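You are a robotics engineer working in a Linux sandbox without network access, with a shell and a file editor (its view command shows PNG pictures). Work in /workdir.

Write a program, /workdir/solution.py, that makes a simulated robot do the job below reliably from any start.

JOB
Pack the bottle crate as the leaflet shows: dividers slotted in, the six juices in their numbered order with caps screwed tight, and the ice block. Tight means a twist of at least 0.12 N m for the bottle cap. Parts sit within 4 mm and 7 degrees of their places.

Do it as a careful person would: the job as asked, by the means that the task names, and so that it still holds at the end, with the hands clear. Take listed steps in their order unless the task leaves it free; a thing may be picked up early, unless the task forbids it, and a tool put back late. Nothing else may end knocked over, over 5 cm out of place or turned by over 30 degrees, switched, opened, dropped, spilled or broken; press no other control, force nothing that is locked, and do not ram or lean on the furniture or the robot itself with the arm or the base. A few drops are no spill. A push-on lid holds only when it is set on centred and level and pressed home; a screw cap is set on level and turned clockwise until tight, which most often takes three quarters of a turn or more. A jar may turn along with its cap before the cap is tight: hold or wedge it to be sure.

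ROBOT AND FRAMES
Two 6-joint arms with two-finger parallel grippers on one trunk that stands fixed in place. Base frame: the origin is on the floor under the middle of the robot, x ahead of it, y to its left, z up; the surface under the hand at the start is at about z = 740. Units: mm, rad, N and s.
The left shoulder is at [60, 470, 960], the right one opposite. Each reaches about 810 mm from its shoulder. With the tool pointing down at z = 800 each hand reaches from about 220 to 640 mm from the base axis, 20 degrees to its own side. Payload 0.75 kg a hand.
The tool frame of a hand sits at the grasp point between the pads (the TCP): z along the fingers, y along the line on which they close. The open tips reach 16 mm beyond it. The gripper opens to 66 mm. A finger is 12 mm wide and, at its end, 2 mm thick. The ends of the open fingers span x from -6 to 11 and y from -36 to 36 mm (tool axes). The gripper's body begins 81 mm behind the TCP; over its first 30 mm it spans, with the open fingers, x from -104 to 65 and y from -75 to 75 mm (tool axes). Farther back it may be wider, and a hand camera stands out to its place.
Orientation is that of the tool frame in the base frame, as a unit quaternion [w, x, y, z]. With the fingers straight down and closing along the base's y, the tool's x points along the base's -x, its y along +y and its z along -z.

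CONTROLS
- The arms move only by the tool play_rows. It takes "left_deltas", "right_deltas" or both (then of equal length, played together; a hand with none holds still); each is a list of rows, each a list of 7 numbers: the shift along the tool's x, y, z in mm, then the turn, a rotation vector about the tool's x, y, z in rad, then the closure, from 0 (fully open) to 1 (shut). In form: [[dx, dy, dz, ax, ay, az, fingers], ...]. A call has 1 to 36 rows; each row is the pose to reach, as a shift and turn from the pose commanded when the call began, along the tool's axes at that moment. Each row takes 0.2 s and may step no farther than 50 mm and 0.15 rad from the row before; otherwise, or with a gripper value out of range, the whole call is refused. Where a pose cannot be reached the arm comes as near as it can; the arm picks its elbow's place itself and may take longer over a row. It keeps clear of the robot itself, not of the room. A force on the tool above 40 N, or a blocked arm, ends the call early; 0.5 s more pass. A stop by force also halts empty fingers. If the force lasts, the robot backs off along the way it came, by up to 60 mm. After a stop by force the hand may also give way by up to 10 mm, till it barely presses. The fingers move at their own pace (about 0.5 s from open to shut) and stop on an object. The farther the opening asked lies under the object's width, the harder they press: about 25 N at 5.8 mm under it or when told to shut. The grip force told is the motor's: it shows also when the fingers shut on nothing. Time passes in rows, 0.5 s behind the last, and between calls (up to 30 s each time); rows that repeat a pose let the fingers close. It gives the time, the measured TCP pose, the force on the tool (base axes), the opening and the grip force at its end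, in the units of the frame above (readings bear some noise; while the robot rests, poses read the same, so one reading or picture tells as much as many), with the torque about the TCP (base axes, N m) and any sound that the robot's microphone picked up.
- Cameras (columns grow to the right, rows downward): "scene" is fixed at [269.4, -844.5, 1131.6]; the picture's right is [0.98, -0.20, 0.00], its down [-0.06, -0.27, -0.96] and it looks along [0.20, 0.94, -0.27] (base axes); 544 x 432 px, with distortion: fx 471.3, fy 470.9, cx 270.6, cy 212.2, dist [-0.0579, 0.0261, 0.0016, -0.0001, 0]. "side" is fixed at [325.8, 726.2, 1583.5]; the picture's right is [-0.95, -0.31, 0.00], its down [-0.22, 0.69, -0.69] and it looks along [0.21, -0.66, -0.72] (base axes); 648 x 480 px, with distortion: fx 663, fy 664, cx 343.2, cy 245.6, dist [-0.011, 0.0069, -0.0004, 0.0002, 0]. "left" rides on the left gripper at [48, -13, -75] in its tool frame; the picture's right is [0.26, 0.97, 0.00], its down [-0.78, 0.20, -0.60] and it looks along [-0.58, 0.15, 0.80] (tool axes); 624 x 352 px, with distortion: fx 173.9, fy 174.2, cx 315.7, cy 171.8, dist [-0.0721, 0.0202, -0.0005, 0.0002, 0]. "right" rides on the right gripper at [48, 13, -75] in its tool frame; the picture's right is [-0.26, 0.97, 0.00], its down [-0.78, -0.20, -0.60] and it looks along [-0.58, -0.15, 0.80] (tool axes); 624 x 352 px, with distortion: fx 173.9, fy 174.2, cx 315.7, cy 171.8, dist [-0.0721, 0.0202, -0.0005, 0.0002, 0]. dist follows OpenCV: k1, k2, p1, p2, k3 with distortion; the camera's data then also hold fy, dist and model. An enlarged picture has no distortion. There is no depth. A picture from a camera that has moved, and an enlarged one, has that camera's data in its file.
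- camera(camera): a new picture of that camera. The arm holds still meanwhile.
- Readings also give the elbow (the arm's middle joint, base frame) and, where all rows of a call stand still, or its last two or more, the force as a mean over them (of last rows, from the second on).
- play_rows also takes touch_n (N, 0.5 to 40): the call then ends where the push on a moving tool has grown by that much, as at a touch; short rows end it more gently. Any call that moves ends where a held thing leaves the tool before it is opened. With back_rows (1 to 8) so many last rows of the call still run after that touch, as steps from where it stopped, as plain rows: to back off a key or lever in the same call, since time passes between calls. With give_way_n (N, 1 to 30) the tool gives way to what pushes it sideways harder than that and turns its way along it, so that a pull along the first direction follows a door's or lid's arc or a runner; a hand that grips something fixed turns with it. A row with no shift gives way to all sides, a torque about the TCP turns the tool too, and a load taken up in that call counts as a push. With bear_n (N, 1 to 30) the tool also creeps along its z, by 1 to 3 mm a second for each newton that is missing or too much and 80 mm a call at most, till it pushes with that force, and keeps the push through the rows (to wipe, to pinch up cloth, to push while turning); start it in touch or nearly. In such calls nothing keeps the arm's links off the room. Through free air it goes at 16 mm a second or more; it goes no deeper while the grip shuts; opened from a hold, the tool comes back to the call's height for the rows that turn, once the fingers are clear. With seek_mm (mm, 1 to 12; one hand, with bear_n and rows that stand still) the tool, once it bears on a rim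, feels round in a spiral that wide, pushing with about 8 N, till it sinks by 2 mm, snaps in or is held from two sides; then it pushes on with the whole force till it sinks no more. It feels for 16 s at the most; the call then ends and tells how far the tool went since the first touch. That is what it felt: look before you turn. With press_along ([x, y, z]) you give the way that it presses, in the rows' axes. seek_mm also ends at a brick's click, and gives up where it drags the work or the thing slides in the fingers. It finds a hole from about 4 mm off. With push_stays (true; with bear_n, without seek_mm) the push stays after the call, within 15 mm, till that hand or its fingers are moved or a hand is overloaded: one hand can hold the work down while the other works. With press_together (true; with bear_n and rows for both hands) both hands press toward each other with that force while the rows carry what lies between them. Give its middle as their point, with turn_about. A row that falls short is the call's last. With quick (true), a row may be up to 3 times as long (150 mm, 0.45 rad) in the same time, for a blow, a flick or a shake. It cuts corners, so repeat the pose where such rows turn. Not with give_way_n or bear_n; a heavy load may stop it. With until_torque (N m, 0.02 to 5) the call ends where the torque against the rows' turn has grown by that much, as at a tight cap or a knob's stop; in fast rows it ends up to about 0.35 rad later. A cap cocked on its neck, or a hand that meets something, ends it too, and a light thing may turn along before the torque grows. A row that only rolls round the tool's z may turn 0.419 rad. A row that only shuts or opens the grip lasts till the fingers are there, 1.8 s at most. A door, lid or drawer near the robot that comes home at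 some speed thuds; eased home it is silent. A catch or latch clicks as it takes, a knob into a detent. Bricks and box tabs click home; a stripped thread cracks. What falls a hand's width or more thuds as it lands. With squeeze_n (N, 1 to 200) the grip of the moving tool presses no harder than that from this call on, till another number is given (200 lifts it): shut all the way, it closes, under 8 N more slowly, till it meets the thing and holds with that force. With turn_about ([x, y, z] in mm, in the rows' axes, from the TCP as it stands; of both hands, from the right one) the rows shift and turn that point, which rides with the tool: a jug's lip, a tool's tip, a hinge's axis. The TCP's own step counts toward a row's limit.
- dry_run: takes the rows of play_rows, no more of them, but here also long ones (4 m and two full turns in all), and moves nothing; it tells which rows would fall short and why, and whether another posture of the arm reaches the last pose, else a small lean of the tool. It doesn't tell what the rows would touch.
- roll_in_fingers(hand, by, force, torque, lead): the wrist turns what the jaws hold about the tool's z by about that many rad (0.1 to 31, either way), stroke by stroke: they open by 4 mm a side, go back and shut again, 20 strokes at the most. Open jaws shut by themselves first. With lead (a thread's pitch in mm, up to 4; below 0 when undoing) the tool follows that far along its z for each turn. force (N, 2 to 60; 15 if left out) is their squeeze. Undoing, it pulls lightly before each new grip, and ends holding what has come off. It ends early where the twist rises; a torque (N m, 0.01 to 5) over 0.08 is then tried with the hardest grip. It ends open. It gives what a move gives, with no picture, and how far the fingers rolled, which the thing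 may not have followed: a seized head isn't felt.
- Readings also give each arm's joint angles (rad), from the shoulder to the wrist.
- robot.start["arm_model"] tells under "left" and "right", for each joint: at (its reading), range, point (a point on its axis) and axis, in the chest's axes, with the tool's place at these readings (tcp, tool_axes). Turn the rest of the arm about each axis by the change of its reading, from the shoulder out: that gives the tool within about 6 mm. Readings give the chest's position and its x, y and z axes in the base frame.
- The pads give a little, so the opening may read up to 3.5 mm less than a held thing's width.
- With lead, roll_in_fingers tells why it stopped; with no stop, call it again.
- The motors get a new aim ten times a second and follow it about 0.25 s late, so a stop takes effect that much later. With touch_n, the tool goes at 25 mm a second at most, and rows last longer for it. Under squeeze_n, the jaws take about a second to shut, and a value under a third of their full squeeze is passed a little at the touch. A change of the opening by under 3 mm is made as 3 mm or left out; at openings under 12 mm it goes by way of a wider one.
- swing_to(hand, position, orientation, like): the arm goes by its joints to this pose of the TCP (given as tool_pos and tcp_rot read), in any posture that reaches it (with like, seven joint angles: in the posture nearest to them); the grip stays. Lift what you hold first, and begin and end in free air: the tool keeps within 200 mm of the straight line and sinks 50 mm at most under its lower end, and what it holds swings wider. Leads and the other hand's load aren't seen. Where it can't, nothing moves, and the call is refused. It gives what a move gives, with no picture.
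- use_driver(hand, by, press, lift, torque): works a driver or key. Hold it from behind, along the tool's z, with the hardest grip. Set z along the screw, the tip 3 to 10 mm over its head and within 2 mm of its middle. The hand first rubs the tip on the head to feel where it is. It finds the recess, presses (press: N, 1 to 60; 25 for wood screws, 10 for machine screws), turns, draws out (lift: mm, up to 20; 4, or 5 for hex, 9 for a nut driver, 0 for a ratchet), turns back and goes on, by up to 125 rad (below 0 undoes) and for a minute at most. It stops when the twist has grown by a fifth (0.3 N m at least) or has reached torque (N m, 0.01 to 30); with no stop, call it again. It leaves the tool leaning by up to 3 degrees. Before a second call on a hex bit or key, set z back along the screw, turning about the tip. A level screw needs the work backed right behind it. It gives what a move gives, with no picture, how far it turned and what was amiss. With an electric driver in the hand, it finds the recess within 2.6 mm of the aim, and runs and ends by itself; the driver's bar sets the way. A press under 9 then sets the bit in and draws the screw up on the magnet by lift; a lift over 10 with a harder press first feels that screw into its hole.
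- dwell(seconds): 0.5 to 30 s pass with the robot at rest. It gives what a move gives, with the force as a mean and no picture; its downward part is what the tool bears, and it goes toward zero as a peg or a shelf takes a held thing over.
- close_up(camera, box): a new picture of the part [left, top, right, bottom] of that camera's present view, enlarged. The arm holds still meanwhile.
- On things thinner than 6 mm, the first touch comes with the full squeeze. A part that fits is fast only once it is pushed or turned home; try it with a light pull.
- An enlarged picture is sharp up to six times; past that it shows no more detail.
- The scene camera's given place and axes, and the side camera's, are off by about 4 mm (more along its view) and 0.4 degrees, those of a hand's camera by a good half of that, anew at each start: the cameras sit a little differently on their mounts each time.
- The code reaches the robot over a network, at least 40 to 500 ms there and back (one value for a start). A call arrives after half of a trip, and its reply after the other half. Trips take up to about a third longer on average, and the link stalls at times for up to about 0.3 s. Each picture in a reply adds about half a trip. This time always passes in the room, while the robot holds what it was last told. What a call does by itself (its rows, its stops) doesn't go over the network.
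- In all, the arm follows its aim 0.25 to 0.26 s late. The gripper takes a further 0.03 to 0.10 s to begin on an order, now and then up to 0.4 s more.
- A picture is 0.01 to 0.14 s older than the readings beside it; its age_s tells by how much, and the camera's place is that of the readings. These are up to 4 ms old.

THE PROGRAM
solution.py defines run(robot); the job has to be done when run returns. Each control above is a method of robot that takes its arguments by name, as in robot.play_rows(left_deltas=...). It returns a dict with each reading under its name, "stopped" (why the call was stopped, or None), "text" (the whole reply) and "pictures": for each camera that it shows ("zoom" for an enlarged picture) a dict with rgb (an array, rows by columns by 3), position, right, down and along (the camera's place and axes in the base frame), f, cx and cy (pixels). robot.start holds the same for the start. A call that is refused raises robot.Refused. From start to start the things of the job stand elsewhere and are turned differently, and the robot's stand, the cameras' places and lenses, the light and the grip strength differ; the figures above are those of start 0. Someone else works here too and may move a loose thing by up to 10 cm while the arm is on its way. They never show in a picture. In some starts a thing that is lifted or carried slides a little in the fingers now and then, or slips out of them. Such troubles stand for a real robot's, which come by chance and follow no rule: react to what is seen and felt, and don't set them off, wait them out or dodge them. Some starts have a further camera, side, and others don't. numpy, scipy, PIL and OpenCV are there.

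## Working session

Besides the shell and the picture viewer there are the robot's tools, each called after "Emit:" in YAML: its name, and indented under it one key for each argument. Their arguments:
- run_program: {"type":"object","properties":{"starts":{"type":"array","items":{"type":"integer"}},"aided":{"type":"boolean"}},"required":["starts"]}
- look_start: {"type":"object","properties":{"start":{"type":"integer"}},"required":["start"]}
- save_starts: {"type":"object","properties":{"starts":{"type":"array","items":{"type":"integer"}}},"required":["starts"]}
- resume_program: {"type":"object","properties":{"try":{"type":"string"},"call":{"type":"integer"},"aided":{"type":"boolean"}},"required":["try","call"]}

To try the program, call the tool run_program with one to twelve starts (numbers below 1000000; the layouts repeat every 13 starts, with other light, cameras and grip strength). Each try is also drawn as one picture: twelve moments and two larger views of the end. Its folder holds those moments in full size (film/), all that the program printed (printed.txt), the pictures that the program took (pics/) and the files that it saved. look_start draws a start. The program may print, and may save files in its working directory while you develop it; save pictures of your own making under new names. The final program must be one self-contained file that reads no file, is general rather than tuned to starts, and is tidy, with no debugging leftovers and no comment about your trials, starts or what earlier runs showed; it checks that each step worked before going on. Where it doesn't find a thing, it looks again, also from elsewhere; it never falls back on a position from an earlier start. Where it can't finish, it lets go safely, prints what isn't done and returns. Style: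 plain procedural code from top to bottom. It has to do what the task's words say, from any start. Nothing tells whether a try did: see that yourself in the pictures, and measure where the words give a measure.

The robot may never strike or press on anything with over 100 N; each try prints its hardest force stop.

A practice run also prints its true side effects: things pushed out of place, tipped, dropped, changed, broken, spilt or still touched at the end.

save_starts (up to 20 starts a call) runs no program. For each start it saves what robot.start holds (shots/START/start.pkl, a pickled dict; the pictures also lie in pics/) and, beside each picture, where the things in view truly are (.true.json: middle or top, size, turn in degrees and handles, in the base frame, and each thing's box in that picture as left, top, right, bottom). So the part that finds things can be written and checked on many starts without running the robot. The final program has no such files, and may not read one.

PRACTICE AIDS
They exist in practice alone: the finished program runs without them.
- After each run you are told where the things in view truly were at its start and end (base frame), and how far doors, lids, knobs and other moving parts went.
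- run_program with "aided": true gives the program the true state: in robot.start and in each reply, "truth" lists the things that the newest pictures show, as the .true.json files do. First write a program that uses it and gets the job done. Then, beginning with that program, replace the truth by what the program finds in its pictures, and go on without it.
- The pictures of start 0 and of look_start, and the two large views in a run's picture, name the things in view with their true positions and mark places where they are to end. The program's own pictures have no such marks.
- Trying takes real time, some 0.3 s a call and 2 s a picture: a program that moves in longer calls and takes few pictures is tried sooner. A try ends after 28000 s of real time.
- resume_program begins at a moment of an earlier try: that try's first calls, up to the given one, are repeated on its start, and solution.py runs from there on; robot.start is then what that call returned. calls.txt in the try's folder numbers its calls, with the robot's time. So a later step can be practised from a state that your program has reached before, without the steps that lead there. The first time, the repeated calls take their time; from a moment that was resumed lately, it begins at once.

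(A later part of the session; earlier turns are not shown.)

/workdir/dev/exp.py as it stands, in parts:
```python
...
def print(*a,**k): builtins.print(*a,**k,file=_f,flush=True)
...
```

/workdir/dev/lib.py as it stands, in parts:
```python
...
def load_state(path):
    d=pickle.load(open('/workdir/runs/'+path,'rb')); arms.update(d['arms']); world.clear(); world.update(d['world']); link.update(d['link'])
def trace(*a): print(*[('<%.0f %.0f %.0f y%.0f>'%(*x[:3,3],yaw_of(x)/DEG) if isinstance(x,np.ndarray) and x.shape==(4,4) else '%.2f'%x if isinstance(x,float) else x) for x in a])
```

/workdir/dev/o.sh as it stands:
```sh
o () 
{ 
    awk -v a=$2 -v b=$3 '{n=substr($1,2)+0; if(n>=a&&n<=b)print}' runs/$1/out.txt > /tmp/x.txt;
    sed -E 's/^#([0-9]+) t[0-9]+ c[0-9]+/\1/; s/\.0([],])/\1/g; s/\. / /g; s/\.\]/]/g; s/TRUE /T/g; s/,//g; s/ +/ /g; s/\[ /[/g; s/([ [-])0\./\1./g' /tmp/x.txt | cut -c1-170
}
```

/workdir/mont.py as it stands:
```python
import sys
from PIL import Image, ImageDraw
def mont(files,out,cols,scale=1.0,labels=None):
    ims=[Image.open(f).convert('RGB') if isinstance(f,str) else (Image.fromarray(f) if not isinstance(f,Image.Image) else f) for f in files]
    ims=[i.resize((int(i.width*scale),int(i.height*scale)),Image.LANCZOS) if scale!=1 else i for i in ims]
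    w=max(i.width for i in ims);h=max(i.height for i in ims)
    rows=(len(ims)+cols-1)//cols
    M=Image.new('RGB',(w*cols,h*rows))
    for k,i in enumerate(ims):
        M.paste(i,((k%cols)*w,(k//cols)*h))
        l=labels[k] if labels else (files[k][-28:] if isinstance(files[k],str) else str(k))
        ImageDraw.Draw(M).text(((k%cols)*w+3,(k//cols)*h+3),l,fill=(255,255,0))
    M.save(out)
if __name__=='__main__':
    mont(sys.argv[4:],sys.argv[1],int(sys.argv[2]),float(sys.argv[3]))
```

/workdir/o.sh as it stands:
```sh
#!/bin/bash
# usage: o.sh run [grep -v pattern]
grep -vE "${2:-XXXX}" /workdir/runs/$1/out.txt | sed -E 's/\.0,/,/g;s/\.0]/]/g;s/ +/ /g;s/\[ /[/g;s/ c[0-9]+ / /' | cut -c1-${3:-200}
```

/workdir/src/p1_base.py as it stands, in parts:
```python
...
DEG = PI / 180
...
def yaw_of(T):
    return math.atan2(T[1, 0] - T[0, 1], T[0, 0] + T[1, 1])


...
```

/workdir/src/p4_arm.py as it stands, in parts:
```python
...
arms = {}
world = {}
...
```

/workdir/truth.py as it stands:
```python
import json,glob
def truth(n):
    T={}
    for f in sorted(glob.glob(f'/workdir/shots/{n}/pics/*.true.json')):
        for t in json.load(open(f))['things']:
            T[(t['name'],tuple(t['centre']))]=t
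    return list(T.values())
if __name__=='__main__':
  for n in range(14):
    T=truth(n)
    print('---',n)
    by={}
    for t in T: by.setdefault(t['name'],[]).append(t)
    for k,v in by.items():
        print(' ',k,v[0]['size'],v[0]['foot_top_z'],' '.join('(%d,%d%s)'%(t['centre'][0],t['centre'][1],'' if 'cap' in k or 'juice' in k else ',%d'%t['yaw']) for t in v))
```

View /workdir/m.png

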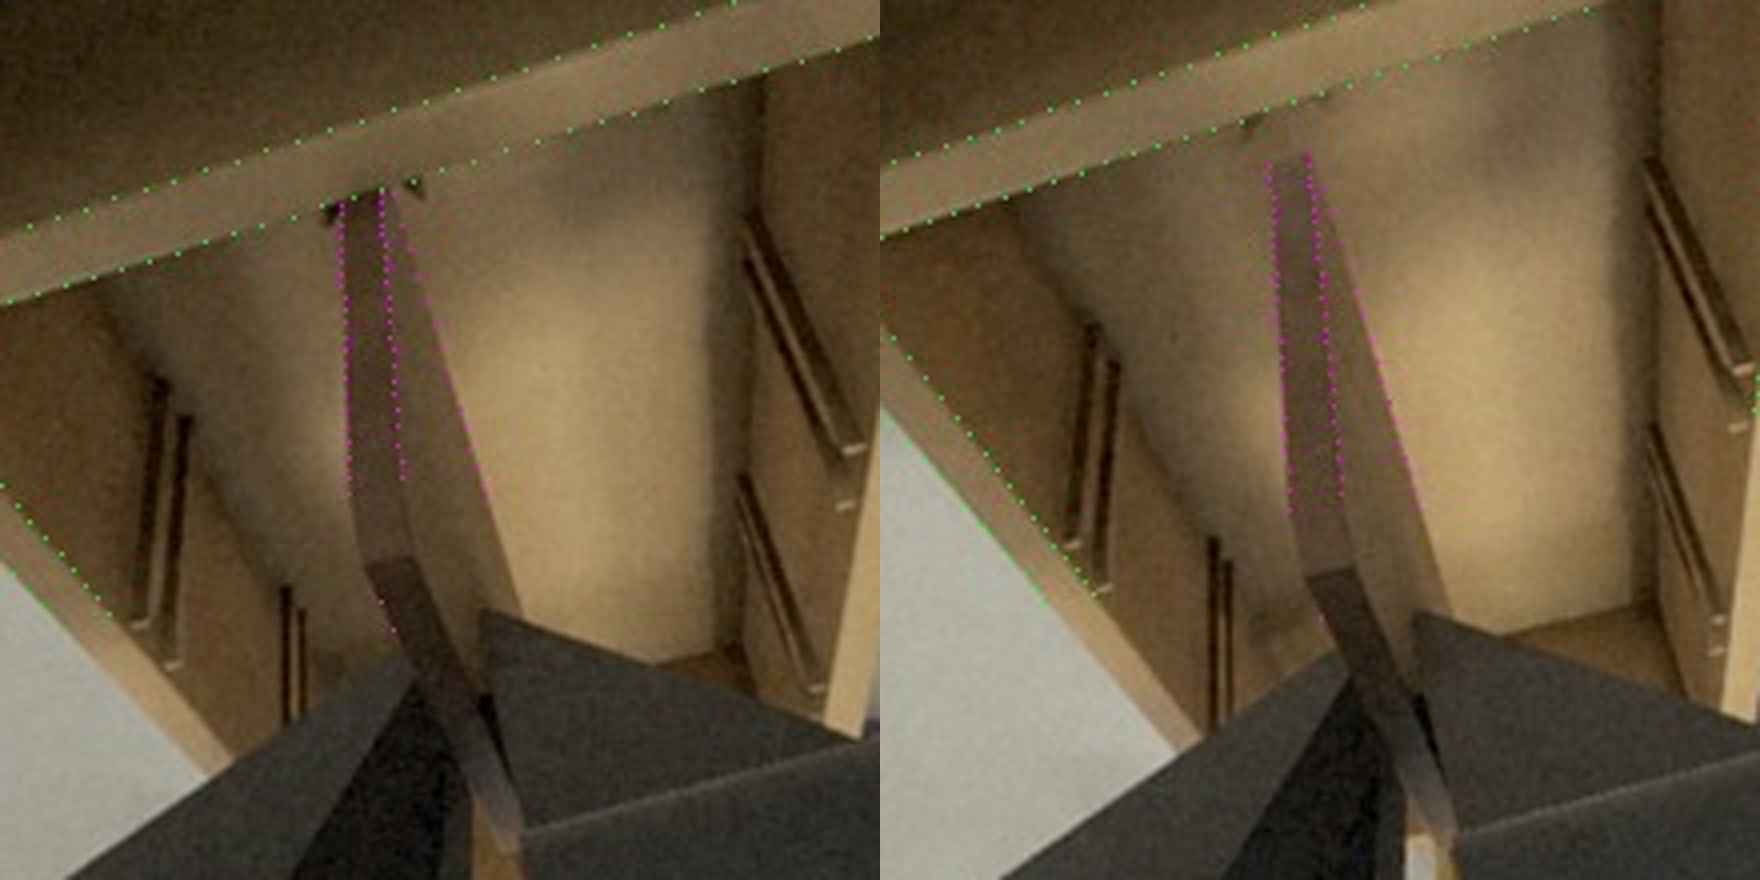

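```bash
cd /workdir; grep -n -i "crate" runs/041_start29/out.txt | cut -c1-220 | head -20; grep -i -E "crate|long div" runs/041_start29/printed.txt | cut -c1-300 | head; python3 - <<'E'
exec(open('/workdir/dev/lib.py').read())
for s in (43,89,299):
    load_state(f'041_start29/state_{s}.pkl')
    trace(s,world['crate']['T'], yaw_of(world['crate']['T'])/DEG, arms['right']['offset']/DEG, arms['left']['offset']/DEG)
for t in truth(29%13): 
    if 'crate' in t['name']: print(t)
E
```

```text
2:#43 t89 c29 found [('crate', [533.0, -20.0], 0), ('bottle 1', [675.0, 186.0], np.float64(0.51)), ('bottle 2', [371.0, 176.0], np.float64(0.42)), ('bottle 3', [579.0, 215.0], np.float64(0.43)), ('bottle 4', [466.0, 158.
14:#67 t148 c40 SETBACK Trouble('the cap 3 is not where it was last seen') ['bring_crate_near1942', 'clear_and_slide1925', 'with_room1761', 'set_aside1814', 'pick1681', 'take_hold1673']
16:#89 t174 c43 find near crate <532.6 -20.5 739.9 y-88.9 t0.1> [(0.95, 1976), (0.95, 1976), (0.95, 1976), (0.73, 2001)] TRUE [539.0, -22.0, 773.0] y-89.0 t0 err [-6.4  1.5 -0.1] 0.1
18:#89 t174 c51 found [('crate', [533.0, -21.0], 0), ('rack', [621.0, -253.0], np.float64(0.66)), ('bottle 1', [675.0, 186.0], np.float64(0.49)), ('bottle 2', [371.0, 176.0], np.float64(0.42)), ('bottle 3', [578.0, 215.0
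30:#114 t237 c63 slide crate crate right <360.0 -40.0 740.0 y-88.9 t0.0> lean 0.00 0.00
31:#121 t249 c64 at grip crate [-0.7 -0.7 -1.8] [ 0.1 -0.2  0.1]
32:#122 t250 c64 shut crate 7.60 30.10
125:#299 t458 c123 SETBACK Trouble('the long does not go in') ['pack2313', 'put_in_crate2107', 'enter2055']
127:#317 t484 c127 find near crate <360.1 -40.4 739.9 y-91.7 t0.1> [(0.92, 1469), (0.92, 1469), (0.87, 1504), (0.73, 1466)] TRUE [368.0, -42.0, 773.0] y-92.0 t0 err [-8.   1.6 -0.1] 0.3
129:#317 t484 c137 found [('crate', [360.0, -40.0], 0), ('rack', [621.0, -253.0], np.float64(0.66)), ('long', [377.0, -324.0], 0), ('bottle 1', [674.0, 185.0], np.float64(0.43)), ('bottle 2', [370.0, 177.0], np.float64(0
133:#334 t523 c147 find near crate <360.7 -40.1 739.9 y-91.9 t0.1> [(0.93, 1451), (0.93, 1451), (0.73, 1453), (0.85, 1511)] TRUE [368.0, -42.0, 773.0] y-92.0 t0 err [-7.4  1.9 -0.1] 0.1
135:#334 t523 c156 found [('crate', [361.0, -40.0], 0), ('rack', [622.0, -253.0], np.float64(0.66)), ('long', [379.0, -327.0], 0), ('bottle 1', [675.0, 185.0], np.float64(0.42)), ('bottle 2', [370.0, 177.0], np.float64(0
139:#351 t562 c165 find near crate <360.1 -40.3 739.8 y-91.7 t0.2> [(0.92, 1466), (0.92, 1466), (0.72, 1471), (0.88, 1534)] TRUE [368.0, -42.0, 773.0] y-92.0 t0 err [-8.   1.7 -0.2] 0.3
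141:#351 t562 c174 found [('crate', [360.0, -40.0], 0), ('rack', [622.0, -253.0], np.float64(0.66)), ('long', [378.0, -326.0], 0), ('bottle 1', [675.0, 185.0], np.float64(0.43)), ('bottle 2', [370.0, 177.0], np.float64(0
145:#368 t597 c180 find near crate <360.8 -40.1 739.9 y-91.8 t0.1> [(0.94, 1503), (0.94, 1503), (0.74, 1463), (0.69, 1512)] TRUE [368.0, -42.0, 773.0] y-92.0 t0 err [-7.2  1.9 -0.1] 0.2
147:#368 t597 c188 found [('crate', [361.0, -40.0], 0), ('rack', [622.0, -253.0], np.float64(0.66)), ('long', [376.0, -326.0], 0), ('bottle 1', [675.0, 185.0], np.float64(0.42)), ('bottle 2', [370.0, 177.0], np.float64(0
151:#385 t632 c196 find near crate <360.6 -40.1 739.9 y-91.8 t0.1> [(0.94, 1515), (0.94, 1515), (0.92, 1516), (0.47, 1491)] TRUE [368.0, -42.0, 773.0] y-92.0 t0 err [-7.4  1.9 -0.1] 0.2
153:#385 t632 c203 found [('crate', [361.0, -40.0], 0), ('rack', [621.0, -253.0], np.float64(0.66)), ('long', [375.0, -325.0], 0), ('bottle 1', [675.0, 185.0], np.float64(0.43)), ('bottle 2', [370.0, 177.0], np.float64(0
157:#402 t666 c210 find near crate <360.8 -40.2 739.9 y-91.8 t0.1> [(0.94, 1476), (0.94, 1476), (0.73, 1468), (0.88, 1537)] TRUE [368.0, -42.0, 773.0] y-92.0 t0 err [-7.2  1.8 -0.1] 0.2
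159:#402 t666 c219 found [('crate', [361.0, -40.0], 0), ('rack', [622.0, -253.0], np.float64(0.66)), ('long', [378.0, -326.0], 0), ('bottle 1', [675.0, 185.0], np.float64(0.43)), ('bottle 2', [371.0, 177.0], np.float64(0
Not done: the long is not in the crate; the short b is not in the crate; the short a is not in the crate; the bottle 1 is not in the crate; the bottle 2 is not in the crate; the bottle 3 is not in the crate; the bottle 4 is not in the crate; the bottle 5 is not in the crate; the bottle 6 is not in t
43 <533 -20 740 y-89> -88.88 [ 0.68 -0.07  0.36 -1.95  1.2  -1.8 ] [ 1.99  0.59 -0.63 -5.57  1.93 -1.1 ]
89 <533 -21 740 y-89> -88.88 [ 0.68 -0.07  0.36 -1.95  1.2  -1.8 ] [ 1.99  0.59 -0.63 -5.57  1.93 -1.1 ]
299 <361 -41 739 y-92> -91.59 [ 0.68 -0.07  0.36 -1.95  1.2  -1.8 ] [ 1.99  0.59 -0.63 -5.57  1.93 -1.1 ]
{'name': 'bottle crate', 'centre': [539.0, -22.0, 773.0], 'size': [212.0, 124.0, 66.0], 'yaw': -89.0, 'tilt': 0, 'foot_top_z': [740.0, 806.0], 'box': [231, 213, 352, 334]}
```

```bash
cd /workdir; . dev/o.sh; o 041_start29 200 300 | grep -v "^[0-9]* held.*xx" | cut -c1-150; sed -n 30,40p runs/041_start29/out.txt | cut -c1-200
```

```text
203 held long [.92] 2 in hand [.1 .2 0 ] [.2 .1 -.1] T[364 -29 841] y-88.0 t1 err [-6.8 .6 0 ] -.9
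203 line up [2.1 -3.6 -2.1] [-.6 -.7 .1]
208 held long [.9] 2 in hand [-.1 -.1 -.1] [-.1 0 -.1] T[369 -27 843] y-88.0 t0 err [-6.7 .4 .4] -1.1
208 line up [.5 1.7 .4] [.2 .1 -0 ]
213 held long [.93] 2 in hand [.1 -0 .1] [-0 0 .1] T[366 -28 843] y-89.0 t0 err [-6.7 1.2 -.8] -.2
213 line up [.9 -1.8 -.9] [-.4 -.2 -.2]
217 lowered 53.00 [.5 -.8 2.6] [-1 -2.6 7.5]
219 held long [.93] 2 in hand [.5 -.1 -.2] [-.9 -2.2 -.4] T[367 -27 827] y-88.0 t3 err [-6.6 .7 -.5] -.3
219 entered 8.61 [-.5 -1.3 5 ]
219 CAUGHT
222 held long [.91] 2 in hand [.1 .1 -.2] [.9 -.8 .3] T[368 -26 847] y-88.0 t3 err [-6.3 1.2 .4] -.8
222 line up [-2.9 .8 4 ] [-.1 3.2 2.9]
227 held long [.9] 2 in hand [-.2 0 0 ] [-0 .3 -.2] T[366 -29 841] y-91.0 t1 err [-6.3 1.3 .2] -.8
227 line up [1.7 -1.4 -1.5] [-.2 -.6 .1]
232 held long [.92] 2 in hand [.1 .2 .1] [.1 -.2 -.2] T[368 -27 844] y-91.0 t0 err [-6.8 .7 -.6] -.7
232 line up [-.1 .7 1 ] [.4 .1 0 ]
233 lowered 53.00 [-.4 3.8 7.4] [1.6 2.7 9.5]
233 CAUGHT
236 held long [.93] 2 in hand [-1.6 -.2 -.2] [-0 7.2 .3] T[368 -25 843] y-91.0 t6 err [-6.6 .6 -.4] -.9
236 line up [1.2 -.1 -.4] [.6 -6.1 -1.5]
241 held long [.9] 2 in hand [-.1 .1 0 ] [-.1 0 -.2] T[369 -28 843] y-90.0 t0 err [-7.2 1.1 .3] .0
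241 line up [.5 -.2 .1] [.1 -.1 .4]
242 lowered 53.00 [.1 -.6 3.3] [-.5 -1.7 7.3]
244 held long [.93] 2 in hand [.6 -0 -.1] [-.6 -2.3 -.4] T[369 -28 827] y-89.0 t3 err [-7.6 1.6 0 ] -.6
244 entered 8.65 [-.2 -.8 5.3]
244 CAUGHT
247 held long [.91] 2 in hand [0 -.1 -.2] [.5 -.7 .5] T[370 -26 848] y-90.0 t3 err [-6.3 .6 .3] -.1
247 line up [-1.8 4 4.7] [.3 2.7 .5]
252 held long [.94] 2 in hand [.1 -0 .1] [.2 .2 .2] T[365 -27 843] y-90.0 t0 err [-6.6 1.1 -.5] -.9
252 line up [0 -1.6 -.8] [-.2 -.3 -.4]
257 held long [.89] 2 in hand [0 .1 .2] [-0 .1 -.2] T[366 -29 842] y-90.0 t0 err [-6.6 .8 -.5] -.2
257 line up [2.5 .4 -1.4] [.1 -.3 .3]
262 held long [.91] 2 in hand [0 -.1 -.2] [.1 -.2 .2] T[364 -27 843] y-90.0 t1 err [-6.3 .5 -.4] -.5
262 line up [.1 -2 -.7] [-.2 .1 .1]
266 lowered 53.00 [2.5 .3 4.5] [.7 -2.2 5.4]
266 CAUGHT
269 held long [.94] 2 in hand [.2 -0 -.6] [-.1 -1.6 -0 ] T[369 -26 849] y-90.0 t3 err [-6.7 1.4 .5] -.5
269 line up [-3.6 1.9 5.1] [.1 2.3 .5]
274 held long [.92] 2 in hand [0 0 .2] [-0 .1 .1] T[366 -26 844] y-90.0 t1 err [-6.4 .5 -.6] -.9
274 line up [-1.8 -.7 .3] [-.1 .1 .3]
279 held long [.86] 2 in hand [0 0 0] [0 -0 -0] T[369 -28 844] y-91.0 t0 err [-6.7 .8 -.1] -.2
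279 line up [-0 2.3 .6] [.2 .2 -.2]
284 held long [.89] 2 in hand [-.1 -0 -.2] [-0 .1 0 ] T[367 -29 842] y-90.0 t0 err [-6.7 .9 .1] -1.2
284 line up [.3 -.6 -.4] [-0 -0 .1]
285 lowered 53.00 [.5 -.2 2.9] [.8 -1.6 7]
287 held long [.92] 2 in hand [.5 .1 -.1] [-.4 -2.1 -.5] T[367 -28 827] y-89.0 t3 err [-7.6 1.2 -.4] -.8
287 entered 8.97 [-1.6 -.5 5.5]
287 CAUGHT
290 held long [.89] 2 in hand [.1 .1 -.1] [.6 -1 .2] T[367 -28 848] y-90.0 t4 err [-7 1 .6] -.2
290 line up [-.5 .5 4.9] [.8 3.4 1.1]
295 held long [.89] 2 in hand [-.2 -.1 .1] [-.3 .3 .2] T[366 -27 841] y-91.0 t1 err [-7.2 .8 -.1] -.5
295 line up [.4 -.4 -1.8] [-.6 -.5 -.1]
296 lowered 53.00 [1.8 -.8 1.6] [0 -2.4 6.1]
298 held long [.94] 2 in hand [.7 .1 -.2] [-.3 -3 -.6] T[367 -27 826] y-90.0 t4 err [-7 1 -.1] -.6
298 entered 9.32 [.6 .5 4.7]
298 CAUGHT
299 SETBACK Trouble('the long does not go in') ['pack2313' 'put_in_crate2107' 'enter2055']
299 CHECKPOINT setback
#114 t237 c63 slide crate crate right <360.0 -40.0 740.0 y-88.9 t0.0> lean 0.00 0.00
#121 t249 c64 at grip crate [-0.7 -0.7 -1.8] [ 0.1 -0.2  0.1]
#122 t250 c64 shut crate 7.60 30.10
#123 t254 c64 slid None [ 0.1 -2.3  0.2] 7.60
#127 t258 c67 plan cap 6 right lean 0.00 cost 0.47 drop 0.00 <250.0 -120.0 740.0 y-176.4 t0.0> [] draw [0. 0. 0.]
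#129 t265 c67 refind cap 6 right <265.8 -54.8 739.5 y1.7 t0.5> 0.95 108 moved [-0.8  1.  -0.5] TRUE [273.0, -57.0, 748.0] y-177.0 t0 err [-7.2  2.1 -0.5] -1.3
#133 t270 c67 at grip cap 6 [-0.3  0.8 -2. ] [-0.2 -0.2  0.1]
#134 t271 c67 shut cap 6 31.70 30.30
#139 t283 c68 set down cap 6 <250.3 -119.4 739.8 y-176.3 t0.2>
#141 t285 c68 plan long right lean 24.00 cost 1.29 drop 0.00 <362.5 -26.3 745.7 y-89.8 t0.4> [] draw [0. 0. 0.]
#144 t293 c68 refind long right <656.3 -258.6 744.9 y-99.4 t0.1> 0.85 169 moved [-0.3 -0.5 -1.1] TRUE [663.0, -258.0, 775.0] y-99.0 t0 err [-6.7 -0.6 -1.1] -0.4
```

```bash
cd /workdir; python3 - <<'E'
exec(open('/workdir/dev/lib.py').read())
load_state('041_start29/state_299.pkl')
trace(arms['right']['plan']['seat'])
import cv2
ims=[cv2.imread(f'/workdir/runs/041_start29/pics/{n}_zoom.png') for n in (203,204,206,207)]
g=lambda a:(255*(a/255.)**0.6).astype(np.uint8)
cv2.imwrite('/workdir/m.png',np.vstack([cv2.resize(g(i),None,fx=2.4,fy=2.4,interpolation=cv2.INTER_CUBIC) for i in ims[2:]]))
E
```

```text
<-16 0 6 y0>
```

View /workdir/m.png

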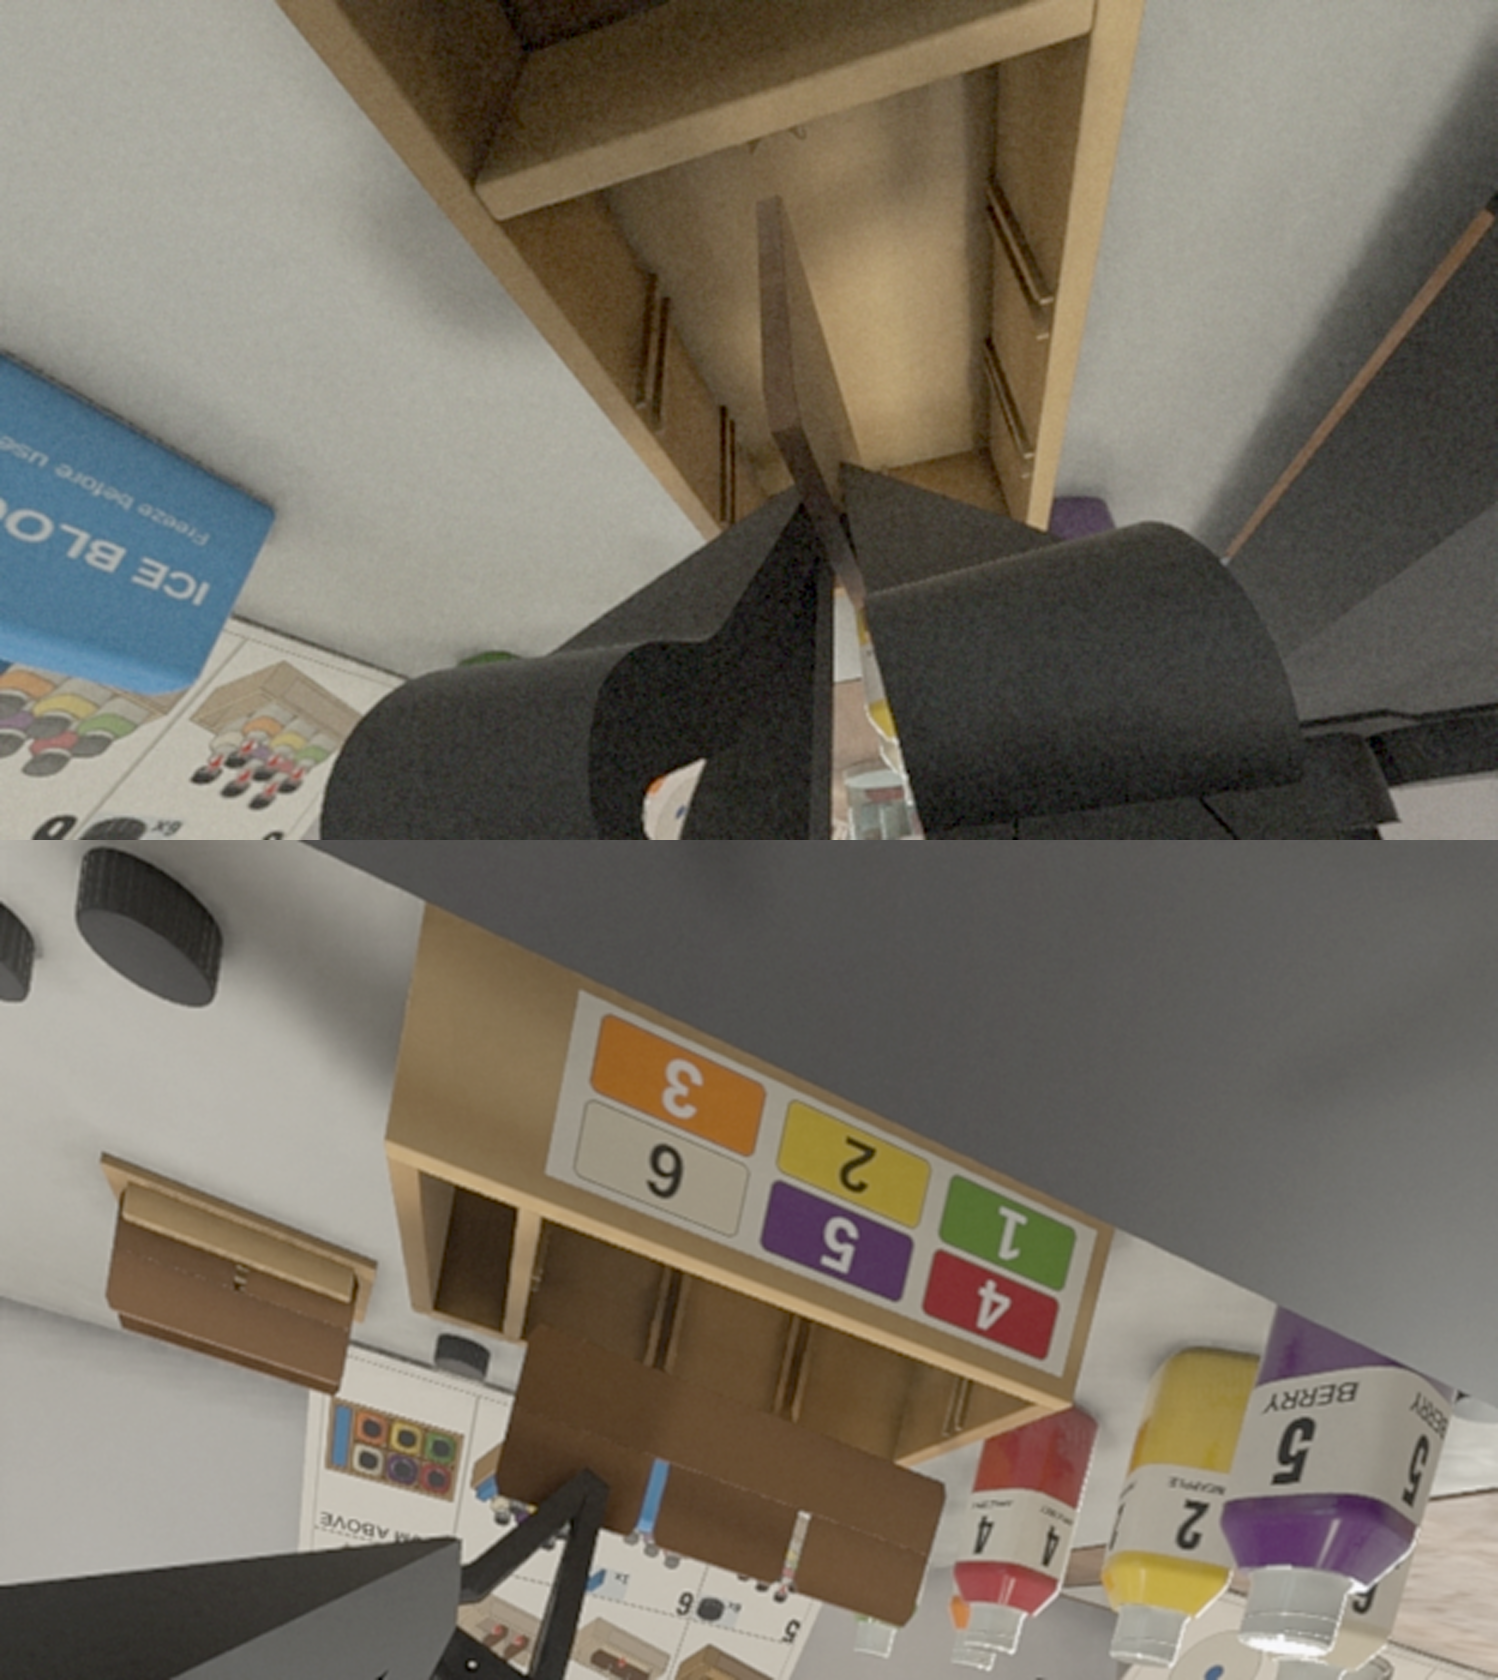

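```bash
cd /workdir; . dev/o.sh; o 041_start24 60 150 | cut -c1-170; ls runs/041_start24/o* | head -30 | tr '\n' ' '
```

```text
60 at grip crate [.3 -.2 -.5] [0 .2 0 ]
61 shut crate 7.60 32.50
62 slid None [.4 -1.4 .2] 7.60
66 plan long right lean 12.00 cost .62 drop .00 <316.7 -58.1 746.3 y-105.1 t0.2> [] draw [0 0 0]
68 refind long right <643.3 -325.2 744.8 y-98.5 t0.2> .88 113 moved [-3.3 -1.6 -1.2] T[645 -322 775] y-98.0 t0 err [-1.8 -3.1 -1.2] -.5
72 at grip long [-.9 -1.5 -4.4] [.7 .3 -.1]
73 shut long 2.70 33.00
78 held long [.95] 2 in hand [-3.7 .4 -1.1] [.9 .4 .4] T[316 -56 842] y-105.0 t0 err [-1.5 .4 -0 ] -.4
78 line up [-1.7 -2 -1.3] [.4 -.3 -.5]
83 held long [.93] 2 in hand [-.3 0 -.2] [0 0 0] T[319 -58 842] y-104.0 t0 err [-1.8 .6 .6] -.9
83 line up [-.6 .9 -.3] [-0 -0 .2]
88 held long [.93] 2 in hand [-0 -.1 .1] [0 -0 0] T[316 -57 843] y-104.0 t1 err [-1.2 .2 .2] -.8
88 line up [-.3 -1.5 -0 ] [-.1 .2 .2]
93 held long [.93] 2 in hand [0 .1 -.1] [-0 0 -.1] T[318 -58 843] y-104.0 t0 err [-2 .3 .2] -1.1
93 line up [-0 -.2 -0 ] [.1 0 .1]
94 lowered 53.00 [.5 -.4 .2] [.5 2.6 1.6]
96 held long [.92] 2 in hand [-.1 0 .4] [-0 .1 -.1] T[318 -58 822] y-104.0 t0 err [-1.1 .3 -.3] -1.0
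96 entered -.15 [.2 .5 -.2]
97 lowered 40.75 [-.2 -.4 .7] [.8 1.3 2.4]
98 lowered 28.50 [.2 -.2 .7] [.6 1.9 1.8]
99 lowered 16.25 [.3 0 0 ] [-.2 .2 1.6]
100 lowered 4.00 [.6 .6 1.7] [.8 -.2 8.5]
105 seated long 2 [1.9 .1 .2] [-.4 -0 .4] .90 253 [.2 .6 .2] T[319 -57 775] y-104.0 t0 err [-2.7 -2.7 .5] -.8
105 CHECKPOINT long
105 plan short b right lean .00 cost .52 drop .00 <309.3 -84.9 746.2 y164.8 t0.3> [] draw [0 0 0]
107 refind short b right <608.5 -316.6 744.0 y-98.4 t0.2> .90 138 moved [-1.9 1.9 -2 ] T[610 -317 775] y-98.0 t0 err [-1.6 .4 -2 ] -.4
111 at grip short b [-1.7 -.2 -1.5] [0 -.4 -.1]
112 shut short b 2.70 33.30
115 held short b [.78] 1 in hand [1.3 -.4 -2.7] [-0 -.7 1.2] T[310 -83 845] y165.0 t0 err [-2.2 -.8 .9] -1.4
115 line up [1.3 .9 3.5] [.1 1.3 -1.3]
119 held short b [.67] 1 in hand [-1.2 .5 .5] [-0 1.1 -1.9] T[312 -85 841] y166.0 t1 err [-1.1 .7 -.1] .7
119 line up [-.1 .7 -3.3] [.2 -1.4 1.9]
123 held short b [.85] 1 in hand [-0 -.8 2.9] [-.3 .8 1.2] T[311 -82 843] y164.0 t0 err [-1.7 -.9 -3.2] -.4
123 line up [1.7 -.1 -3.9] [-.1 -1 -1.3]
127 held short b [.83] 1 in hand [.7 -.3 -0 ] [0 -1.2 1 ] T[311 -82 846] y166.0 t1 err [-2.2 -1 -2.8] -1.4
127 line up [.9 .4 -.3] [0 1.1 -.3]
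128 lowered 53.00 [-.5 1.7 4.8] [-2.2 -3.6 10.8]
128 CAUGHT
130 held short b [.98] 1 in hand [7.8 -.5 2.6] [0 -6.2 -.2] T[311 -80 852] y167.0 t1 err [-6.3 -.6 -3.3] -1.5
130 line up [2.2 -1.9 4.8] [-.7 6.3 .6]
133 held short b [.94] 1 in hand [-0 -.3 3.1] [-.1 0 -.8] T[316 -83 846] y167.0 t6 err [-6.9 .1 -5.6] -1.2
133 line up [.5 -.4 -3.3] [-.5 -.7 .9]
137 held short b [.95] 1 in hand [-.6 .2 -1.8] [.2 -.4 .5] T[315 -84 849] y165.0 t6 err [-6.7 -.3 -4 ] -.8
137 line up [.5 .1 1.2] [.1 .1 -.5]
138 lowered 53.00 [-2.9 2.6 3.7] [-.6 .4 7.6]
139 held short b [.97] 1 in hand [-1.7 1.6 -1.9] [.5 -.7 -3.3] T[312 -81 830] y166.0 t6 err [-2.8 1.7 -2 ] 2.1
139 entered 5.91 [1.3 -4.2 5.4]
139 CAUGHT
141 held short b [.97] 1 in hand [1 -1.1 -1.8] [-.6 -.1 3 ] T[313 -81 852] y166.0 t6 err [-4.5 -.3 -.2] -.7
141 line up [1.2 -3.8 7 ] [-.4 .5 -.9]
145 held short b [.94] 1 in hand [1 -0 3.3] [.2 .8 .2] T[315 -85 845] y167.0 t6 err [-6.8 -.9 -3.4] -1.3
145 line up [1 1.4 -3.6] [.6 -.7 -.5]
149 held short b [.94] 1 in hand [-.2 -.9 -2.8] [-.4 -.5 2.2] T[314 -83 847] y168.0 t6 err [-6 -2.5 -.8] -3.8
149 line up [1 .7 2.1] [-.2 .3 -1.9]
runs/041_start24/o001_46_refindcap2.jpg runs/041_start24/o002_68_refindlong.jpg runs/041_start24/o003_78_fitlong.jpg runs/041_start24/o004_83_fitlong.jpg runs/041_start24/o005_88_fitlong.jpg runs/041_start24/o006_93_fitlong.jpg runs/041_start24/o007_96_fitlong.jpg runs/041_start24/o008_105_fitlong.jpg runs/041_start24/o009_107_refindshortb.jpg runs/041_start24/o010_115_fitshortb.jpg runs/041_start24/o011_119_fitshortb.jpg runs/041_start24/o012_123_fitshortb.jpg runs/041_start24/o013_127_fitshortb.jpg runs/041_start24/o014_130_fitshortb.jpg runs/041_start24/o015_133_fitshortb.jpg runs/041_start24/o016_137_fitshortb.jpg runs/041_start24/o017_139_fitshortb.jpg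 runs/041_start24/o018_141_fitshortb.jpg runs/041_start24/o019_145_fitshortb.jpg runs/041_start24/o020_149_fitshortb.jpg runs/041_start24/o021_153_fitshortb.jpg runs/041_start24/o022_158_fitshortb.jpg runs/041_start24/o023_163_fitshortb.jpg runs/041_start24/o024_167_fitshortb.jpg runs/041_start24/o025_171_fitshortb.jpg runs/041_start24/o026_175_fitshortb.jpg runs/041_start24/o027_177_fitshortb.jpg runs/041_start24/o028_179_fitshortb.jpg runs/041_start24/o029_183_fitshortb.jpg runs/041_start24/o030_187_fitshortb.jpg 
```

```bash
cd /workdir; r=runs/041_start24; python3 mont.py m.png 2 1.3 $r/o010_115_fitshortb.jpg $r/o013_127_fitshortb.jpg $r/o014_130_fitshortb.jpg $r/o016_137_fitshortb.jpg; sed -n 108,120p $r/calls.txt; cat src/pb_grip.py
```

```text
108 238.7 s play_rows
109 240.6 s play_rows
110 241.7 s play_rows
111 242.9 s play_rows
112 244.2 s play_rows
113 245.9 s play_rows
114 251.6 s play_rows
115 253.8 s close_up
116 255.8 s play_rows
117 256.9 s play_rows
118 258.0 s play_rows
119 260.2 s close_up
120 262.2 s play_rows
# ---------------------------------------------------------------- choosing grips
# A grip is the tool's pose in the thing's frame. The fingers come at it "askew" only where
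# the arm can't do better; the thing then turns to fit as they shut.

THICKNESS = {"bottle": 27.0, "cap": 33.0, "ice": 22.0, "long": 4.0, "short": 4.0, "crate": 8.0, "rack": 17.0}
SPARE = {"bottle": 22.0, "cap": 16.0, "ice": 20.0, "long": 20.0, "short": 20.0, "crate": 18.0, "rack": 12.0}
BACK_OFF = 65.0
LIFT = 30.0
LEANS = np.radians([0, 12, 24, 35, 45, 54])


def pinch(point, heading, lean, aside=FINGER_X):
    return tool_at(point, heading, lean) @ shift(-aside, 0, -PAD)


def new_grip(kind, T, cost, askew=None):
    return dict(T=T, approach=T if askew is None else askew, cost=cost, opening=THICKNESS[kind] + SPARE[kind] if askew is None else OPENING)


def edge_grips(kind, frame, places, z):
    """Grips on the top edge of a plate that stands along the frame's x."""
    return [new_grip(kind, frame @ pinch((x, 0, z - 2 * lean), heading, s * lean), lean + lean ** 2 + abs(x) / 150 + 0.3 * (s < 0))
            for x in places for heading in (0, PI) for lean in LEANS for s in ((1, -1) if lean else (1,))]


def round_grips(kind, tips, ahead, aside):
    """Grips from all sides that have the lowest corner of the fingertips at this height."""
    return [new_grip(kind, pose(rot_z(heading)) @ pinch((ahead * math.sin(lean), 0, tips + 6 * math.cos(lean) + 8 * math.sin(lean)), 0, lean,
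                                                      FINGER_X if lean else aside), lean + lean ** 2)
            for heading in np.radians(np.arange(0, 360, 15)) for lean in LEANS]


GRIPS = {"bottle": round_grips("bottle", 110.5, 4.0, FINGER_X), "cap": round_grips("cap", 3.0, 2.0, 1.2),
         "long": edge_grips("long", np.eye(4), (0, -50, 50), 48), "short": edge_grips("short", np.eye(4), (0, -28, 28), 48),
         "ice": edge_grips("ice", np.eye(4), (0, -20, 20), 79),
         "crate": [grip for frame, places in ((shift(0, -58, 0), (-72, -16, 40)), (shift(0, 58, 0), (-72, -16, 40)),
                                              (upright(-102, 0, 0, PI / 2), (-28, 28)), (upright(102, 0, 0, PI / 2), (-25, 0, 25)))
                   for grip in edge_grips("crate", frame, places, 52)],
         "rack": [grip for y in (-36, 36) for grip in edge_grips("rack", shift(0, y, 0), (0, -30, 30), 16)]}
GRIPS["ice"] += [new_grip("ice", pinch((x, 0, 74), heading, lean), 1 + lean + 2 * abs(skew), pinch((x, 0, 74), heading + skew, lean))
                 for x in (0, -20, 20) for heading in (0, PI) for lean in LEANS[2:] for skew in np.radians([-40, -27, -14, 14, 27, 40])]


def lean_of(T):
    return PI - tilt_of(T)


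def raised(T, height):
    return shift(0, 0, height) @ T


def backed(T, distance=BACK_OFF):
    return T @ shift(0, 0, -distance)


def strain(hand, poses):
    """How awkward these tool poses are for the arm; None if it can't take one of them."""
    worst = 0.0
    for T in poses:
        q = inverse(hand, T, REACH - 3)
        if q is None:
            return None
        worst = max(worst, max(0.75 - q[2], 0) + max(0.6 - q[4], 0) + 0.1 * abs(q[5]) + 0.5 * max(abs(q[5]) - 2.2, 0) + 0.1 * abs(q[3]))
    return worst


def coming_to(hand, T, opening, back=BACK_OFF):
    """Balls that cover the arm while it comes to T along its fingers."""
    fingers = finger_balls(opening)
    return np.vstack([arm_balls(hand, inverse(hand, backed(T, d), np.inf), fingers) for d in (0, 8, 20, back)])


def is_loose(thing):
    return thing["kind"] in ("cap", "bottle", "ice") and not thing.get("base") and not thing.get("waiting")


def obstacles(balls, things, gap):
    """The things that the balls come too near, the tall ones first; None if one of them can't be set aside."""
    near = sorted((thing for thing in things if gap_to_things(balls, [thing], gap) < gap), key=lambda thing: -HEIGHT[thing["kind"]])
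    return [thing["name"] for thing in near] if all(map(is_loose, near)) else None


def crowding(balls, things):
    """The cost of the narrowest gap round the balls, and the things to be set aside first; None if there is no room."""
    near = obstacles(balls, things, 2.5)
    if near is None or gap_to_room(balls) < 2.5:
        return None
    gap = min(gap_to_things(balls, [thing for thing in things if thing["name"] not in near], 8.0), gap_to_room(balls))
    return 0.06 * (8 - gap) + 0.03 * max(15 - gap_to_clutter(balls), 0) + 2.0 * len(near), near


def best_first(options, examine):
    """Options in the order of their cost, where examine adds a cost that is slow to tell, or None to drop one."""
    heap = [(option["cost"], i, False) for i, option in enumerate(options)]
    heapq.heapify(heap)
    while heap:
        cost, i, examined = heapq.heappop(heap)
        extra = None if examined else examine(options[i])
        if examined:
            yield dict(options[i], cost=cost)
        elif extra is not None:
            heapq.heappush(heap, (cost + extra, i, True))


def empty_hands(hands=SIDE):
    return [hand for hand in hands if not arms[hand]["held"]]


def drawing_in(hand, name, grip, things):
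    """A shift along the table to where the arm can lift the thing, the balls on that way and what stands in it; or None."""
    T, kind, choices = world[name]["T"] @ grip["approach"], world[name]["kind"], []
    inward = (SHOULDER[hand] - T[:3, 3]) * (1, 1, 0)
    for turn in (0, 0.35, -0.35, 0.7, -0.7):
        steps = [d * rot_z(turn) @ inward / norm(inward) for d in range(0, 200, 10)]
        steps = steps[:1 + sum(too_heavy(hand, shift(*step) @ T, name) for step in steps)]
        if len(steps) == 1:
            return np.zeros(3), np.zeros((0, 4)), []
        path = [inverse(hand, shift(*step) @ T) for step in steps[1:]]
        if all(q is not None for q in path):
            balls = np.vstack([arm_balls(hand, q, loaded_fingers(THICKNESS[kind], kind, grip["T"])) for q in path])
            near = obstacles(balls, things, 7)
            if near is not None and gap_to_room(balls) > 2.5:
                choices.append((steps[-1], balls, near))
    return min(choices, key=lambda choice: len(choice[2]), default=None)


def plan_move(name, goals, rise, max_lean=1.0, max_drop=0.0, hands=SIDE):
    """Hand, grip and goal for taking a thing to one of the goals from so high above it; None if there are none."""
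    thing, others, options, starts = world[name], others_than(name), [], {}
    kind = thing["kind"]
    for hand in empty_hands(hands):
        for i, grip in enumerate(GRIPS[kind]):
            T = thing["T"] @ grip["approach"]
            first = strain(hand, (T, backed(T), raised(T, LIFT))) if lean_of(grip["T"]) <= max_lean else None
            for goal in goals if first is not None else ():
                G = goal @ grip["T"]
                second = strain(hand, (G, raised(G, rise), backed(G, 45)))
                if second is not None and not too_heavy(hand, G, name):
                    turn = abs(wrap(yaw_of(goal) - yaw_of(thing["T"])))
                    options.append(dict(name=name, hand=hand, grip=grip, key=(hand, i), goal=goal, cost=grip["cost"] + first + second + 0.05 * turn))

    def examine(option):
        hand, grip = option["hand"], option["grip"]
        if option["key"] not in starts:
            balls = coming_to(hand, thing["T"] @ grip["approach"], grip["opening"])
            first = crowding(balls, others + [dict(thing, waiting=True)])
            starts[option["key"]] = balls, first, first and drawing_in(hand, name, grip, others)
        balls, first, drawn = starts[option["key"]]
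        for drop in np.arange(0, max_drop + 1, 3.0) if drawn else ():
            at_goal = coming_to(hand, raised(option["goal"] @ grip["T"], drop), THICKNESS[kind] + (6 if drop else 10), 45)
            second = crowding(at_goal, others)
            if second:
                option.update(drop=drop, draw=drawn[0], obstacles=first[1] + drawn[2] + second[1], balls=np.vstack([balls, drawn[1], at_goal]))
                return first[0] + second[0] + 0.02 * drop + norm(drawn[0]) / 150 + 2.0 * len(drawn[2])
        return None

    for option in itertools.islice(best_first(options, examine), 12):
        hand, grip = option["hand"], option["grip"]
        lifted = inverse(hand, raised(shift(*option["draw"]) @ thing["T"] @ grip["approach"], LIFT))
        if lifted is not None and find_way(hand, lifted, raised(option["goal"] @ grip["T"], rise), loaded_fingers(THICKNESS[kind], kind, grip["T"]),
                    others_than(name, *option["obstacles"])):
            trace("plan", name, hand, "lean", lean_of(grip["T"]) / DEG, "cost", option["cost"], "drop", option["drop"], option["goal"], option["obstacles"], "draw", option["draw"])  #DBG
            return option
    return None
```

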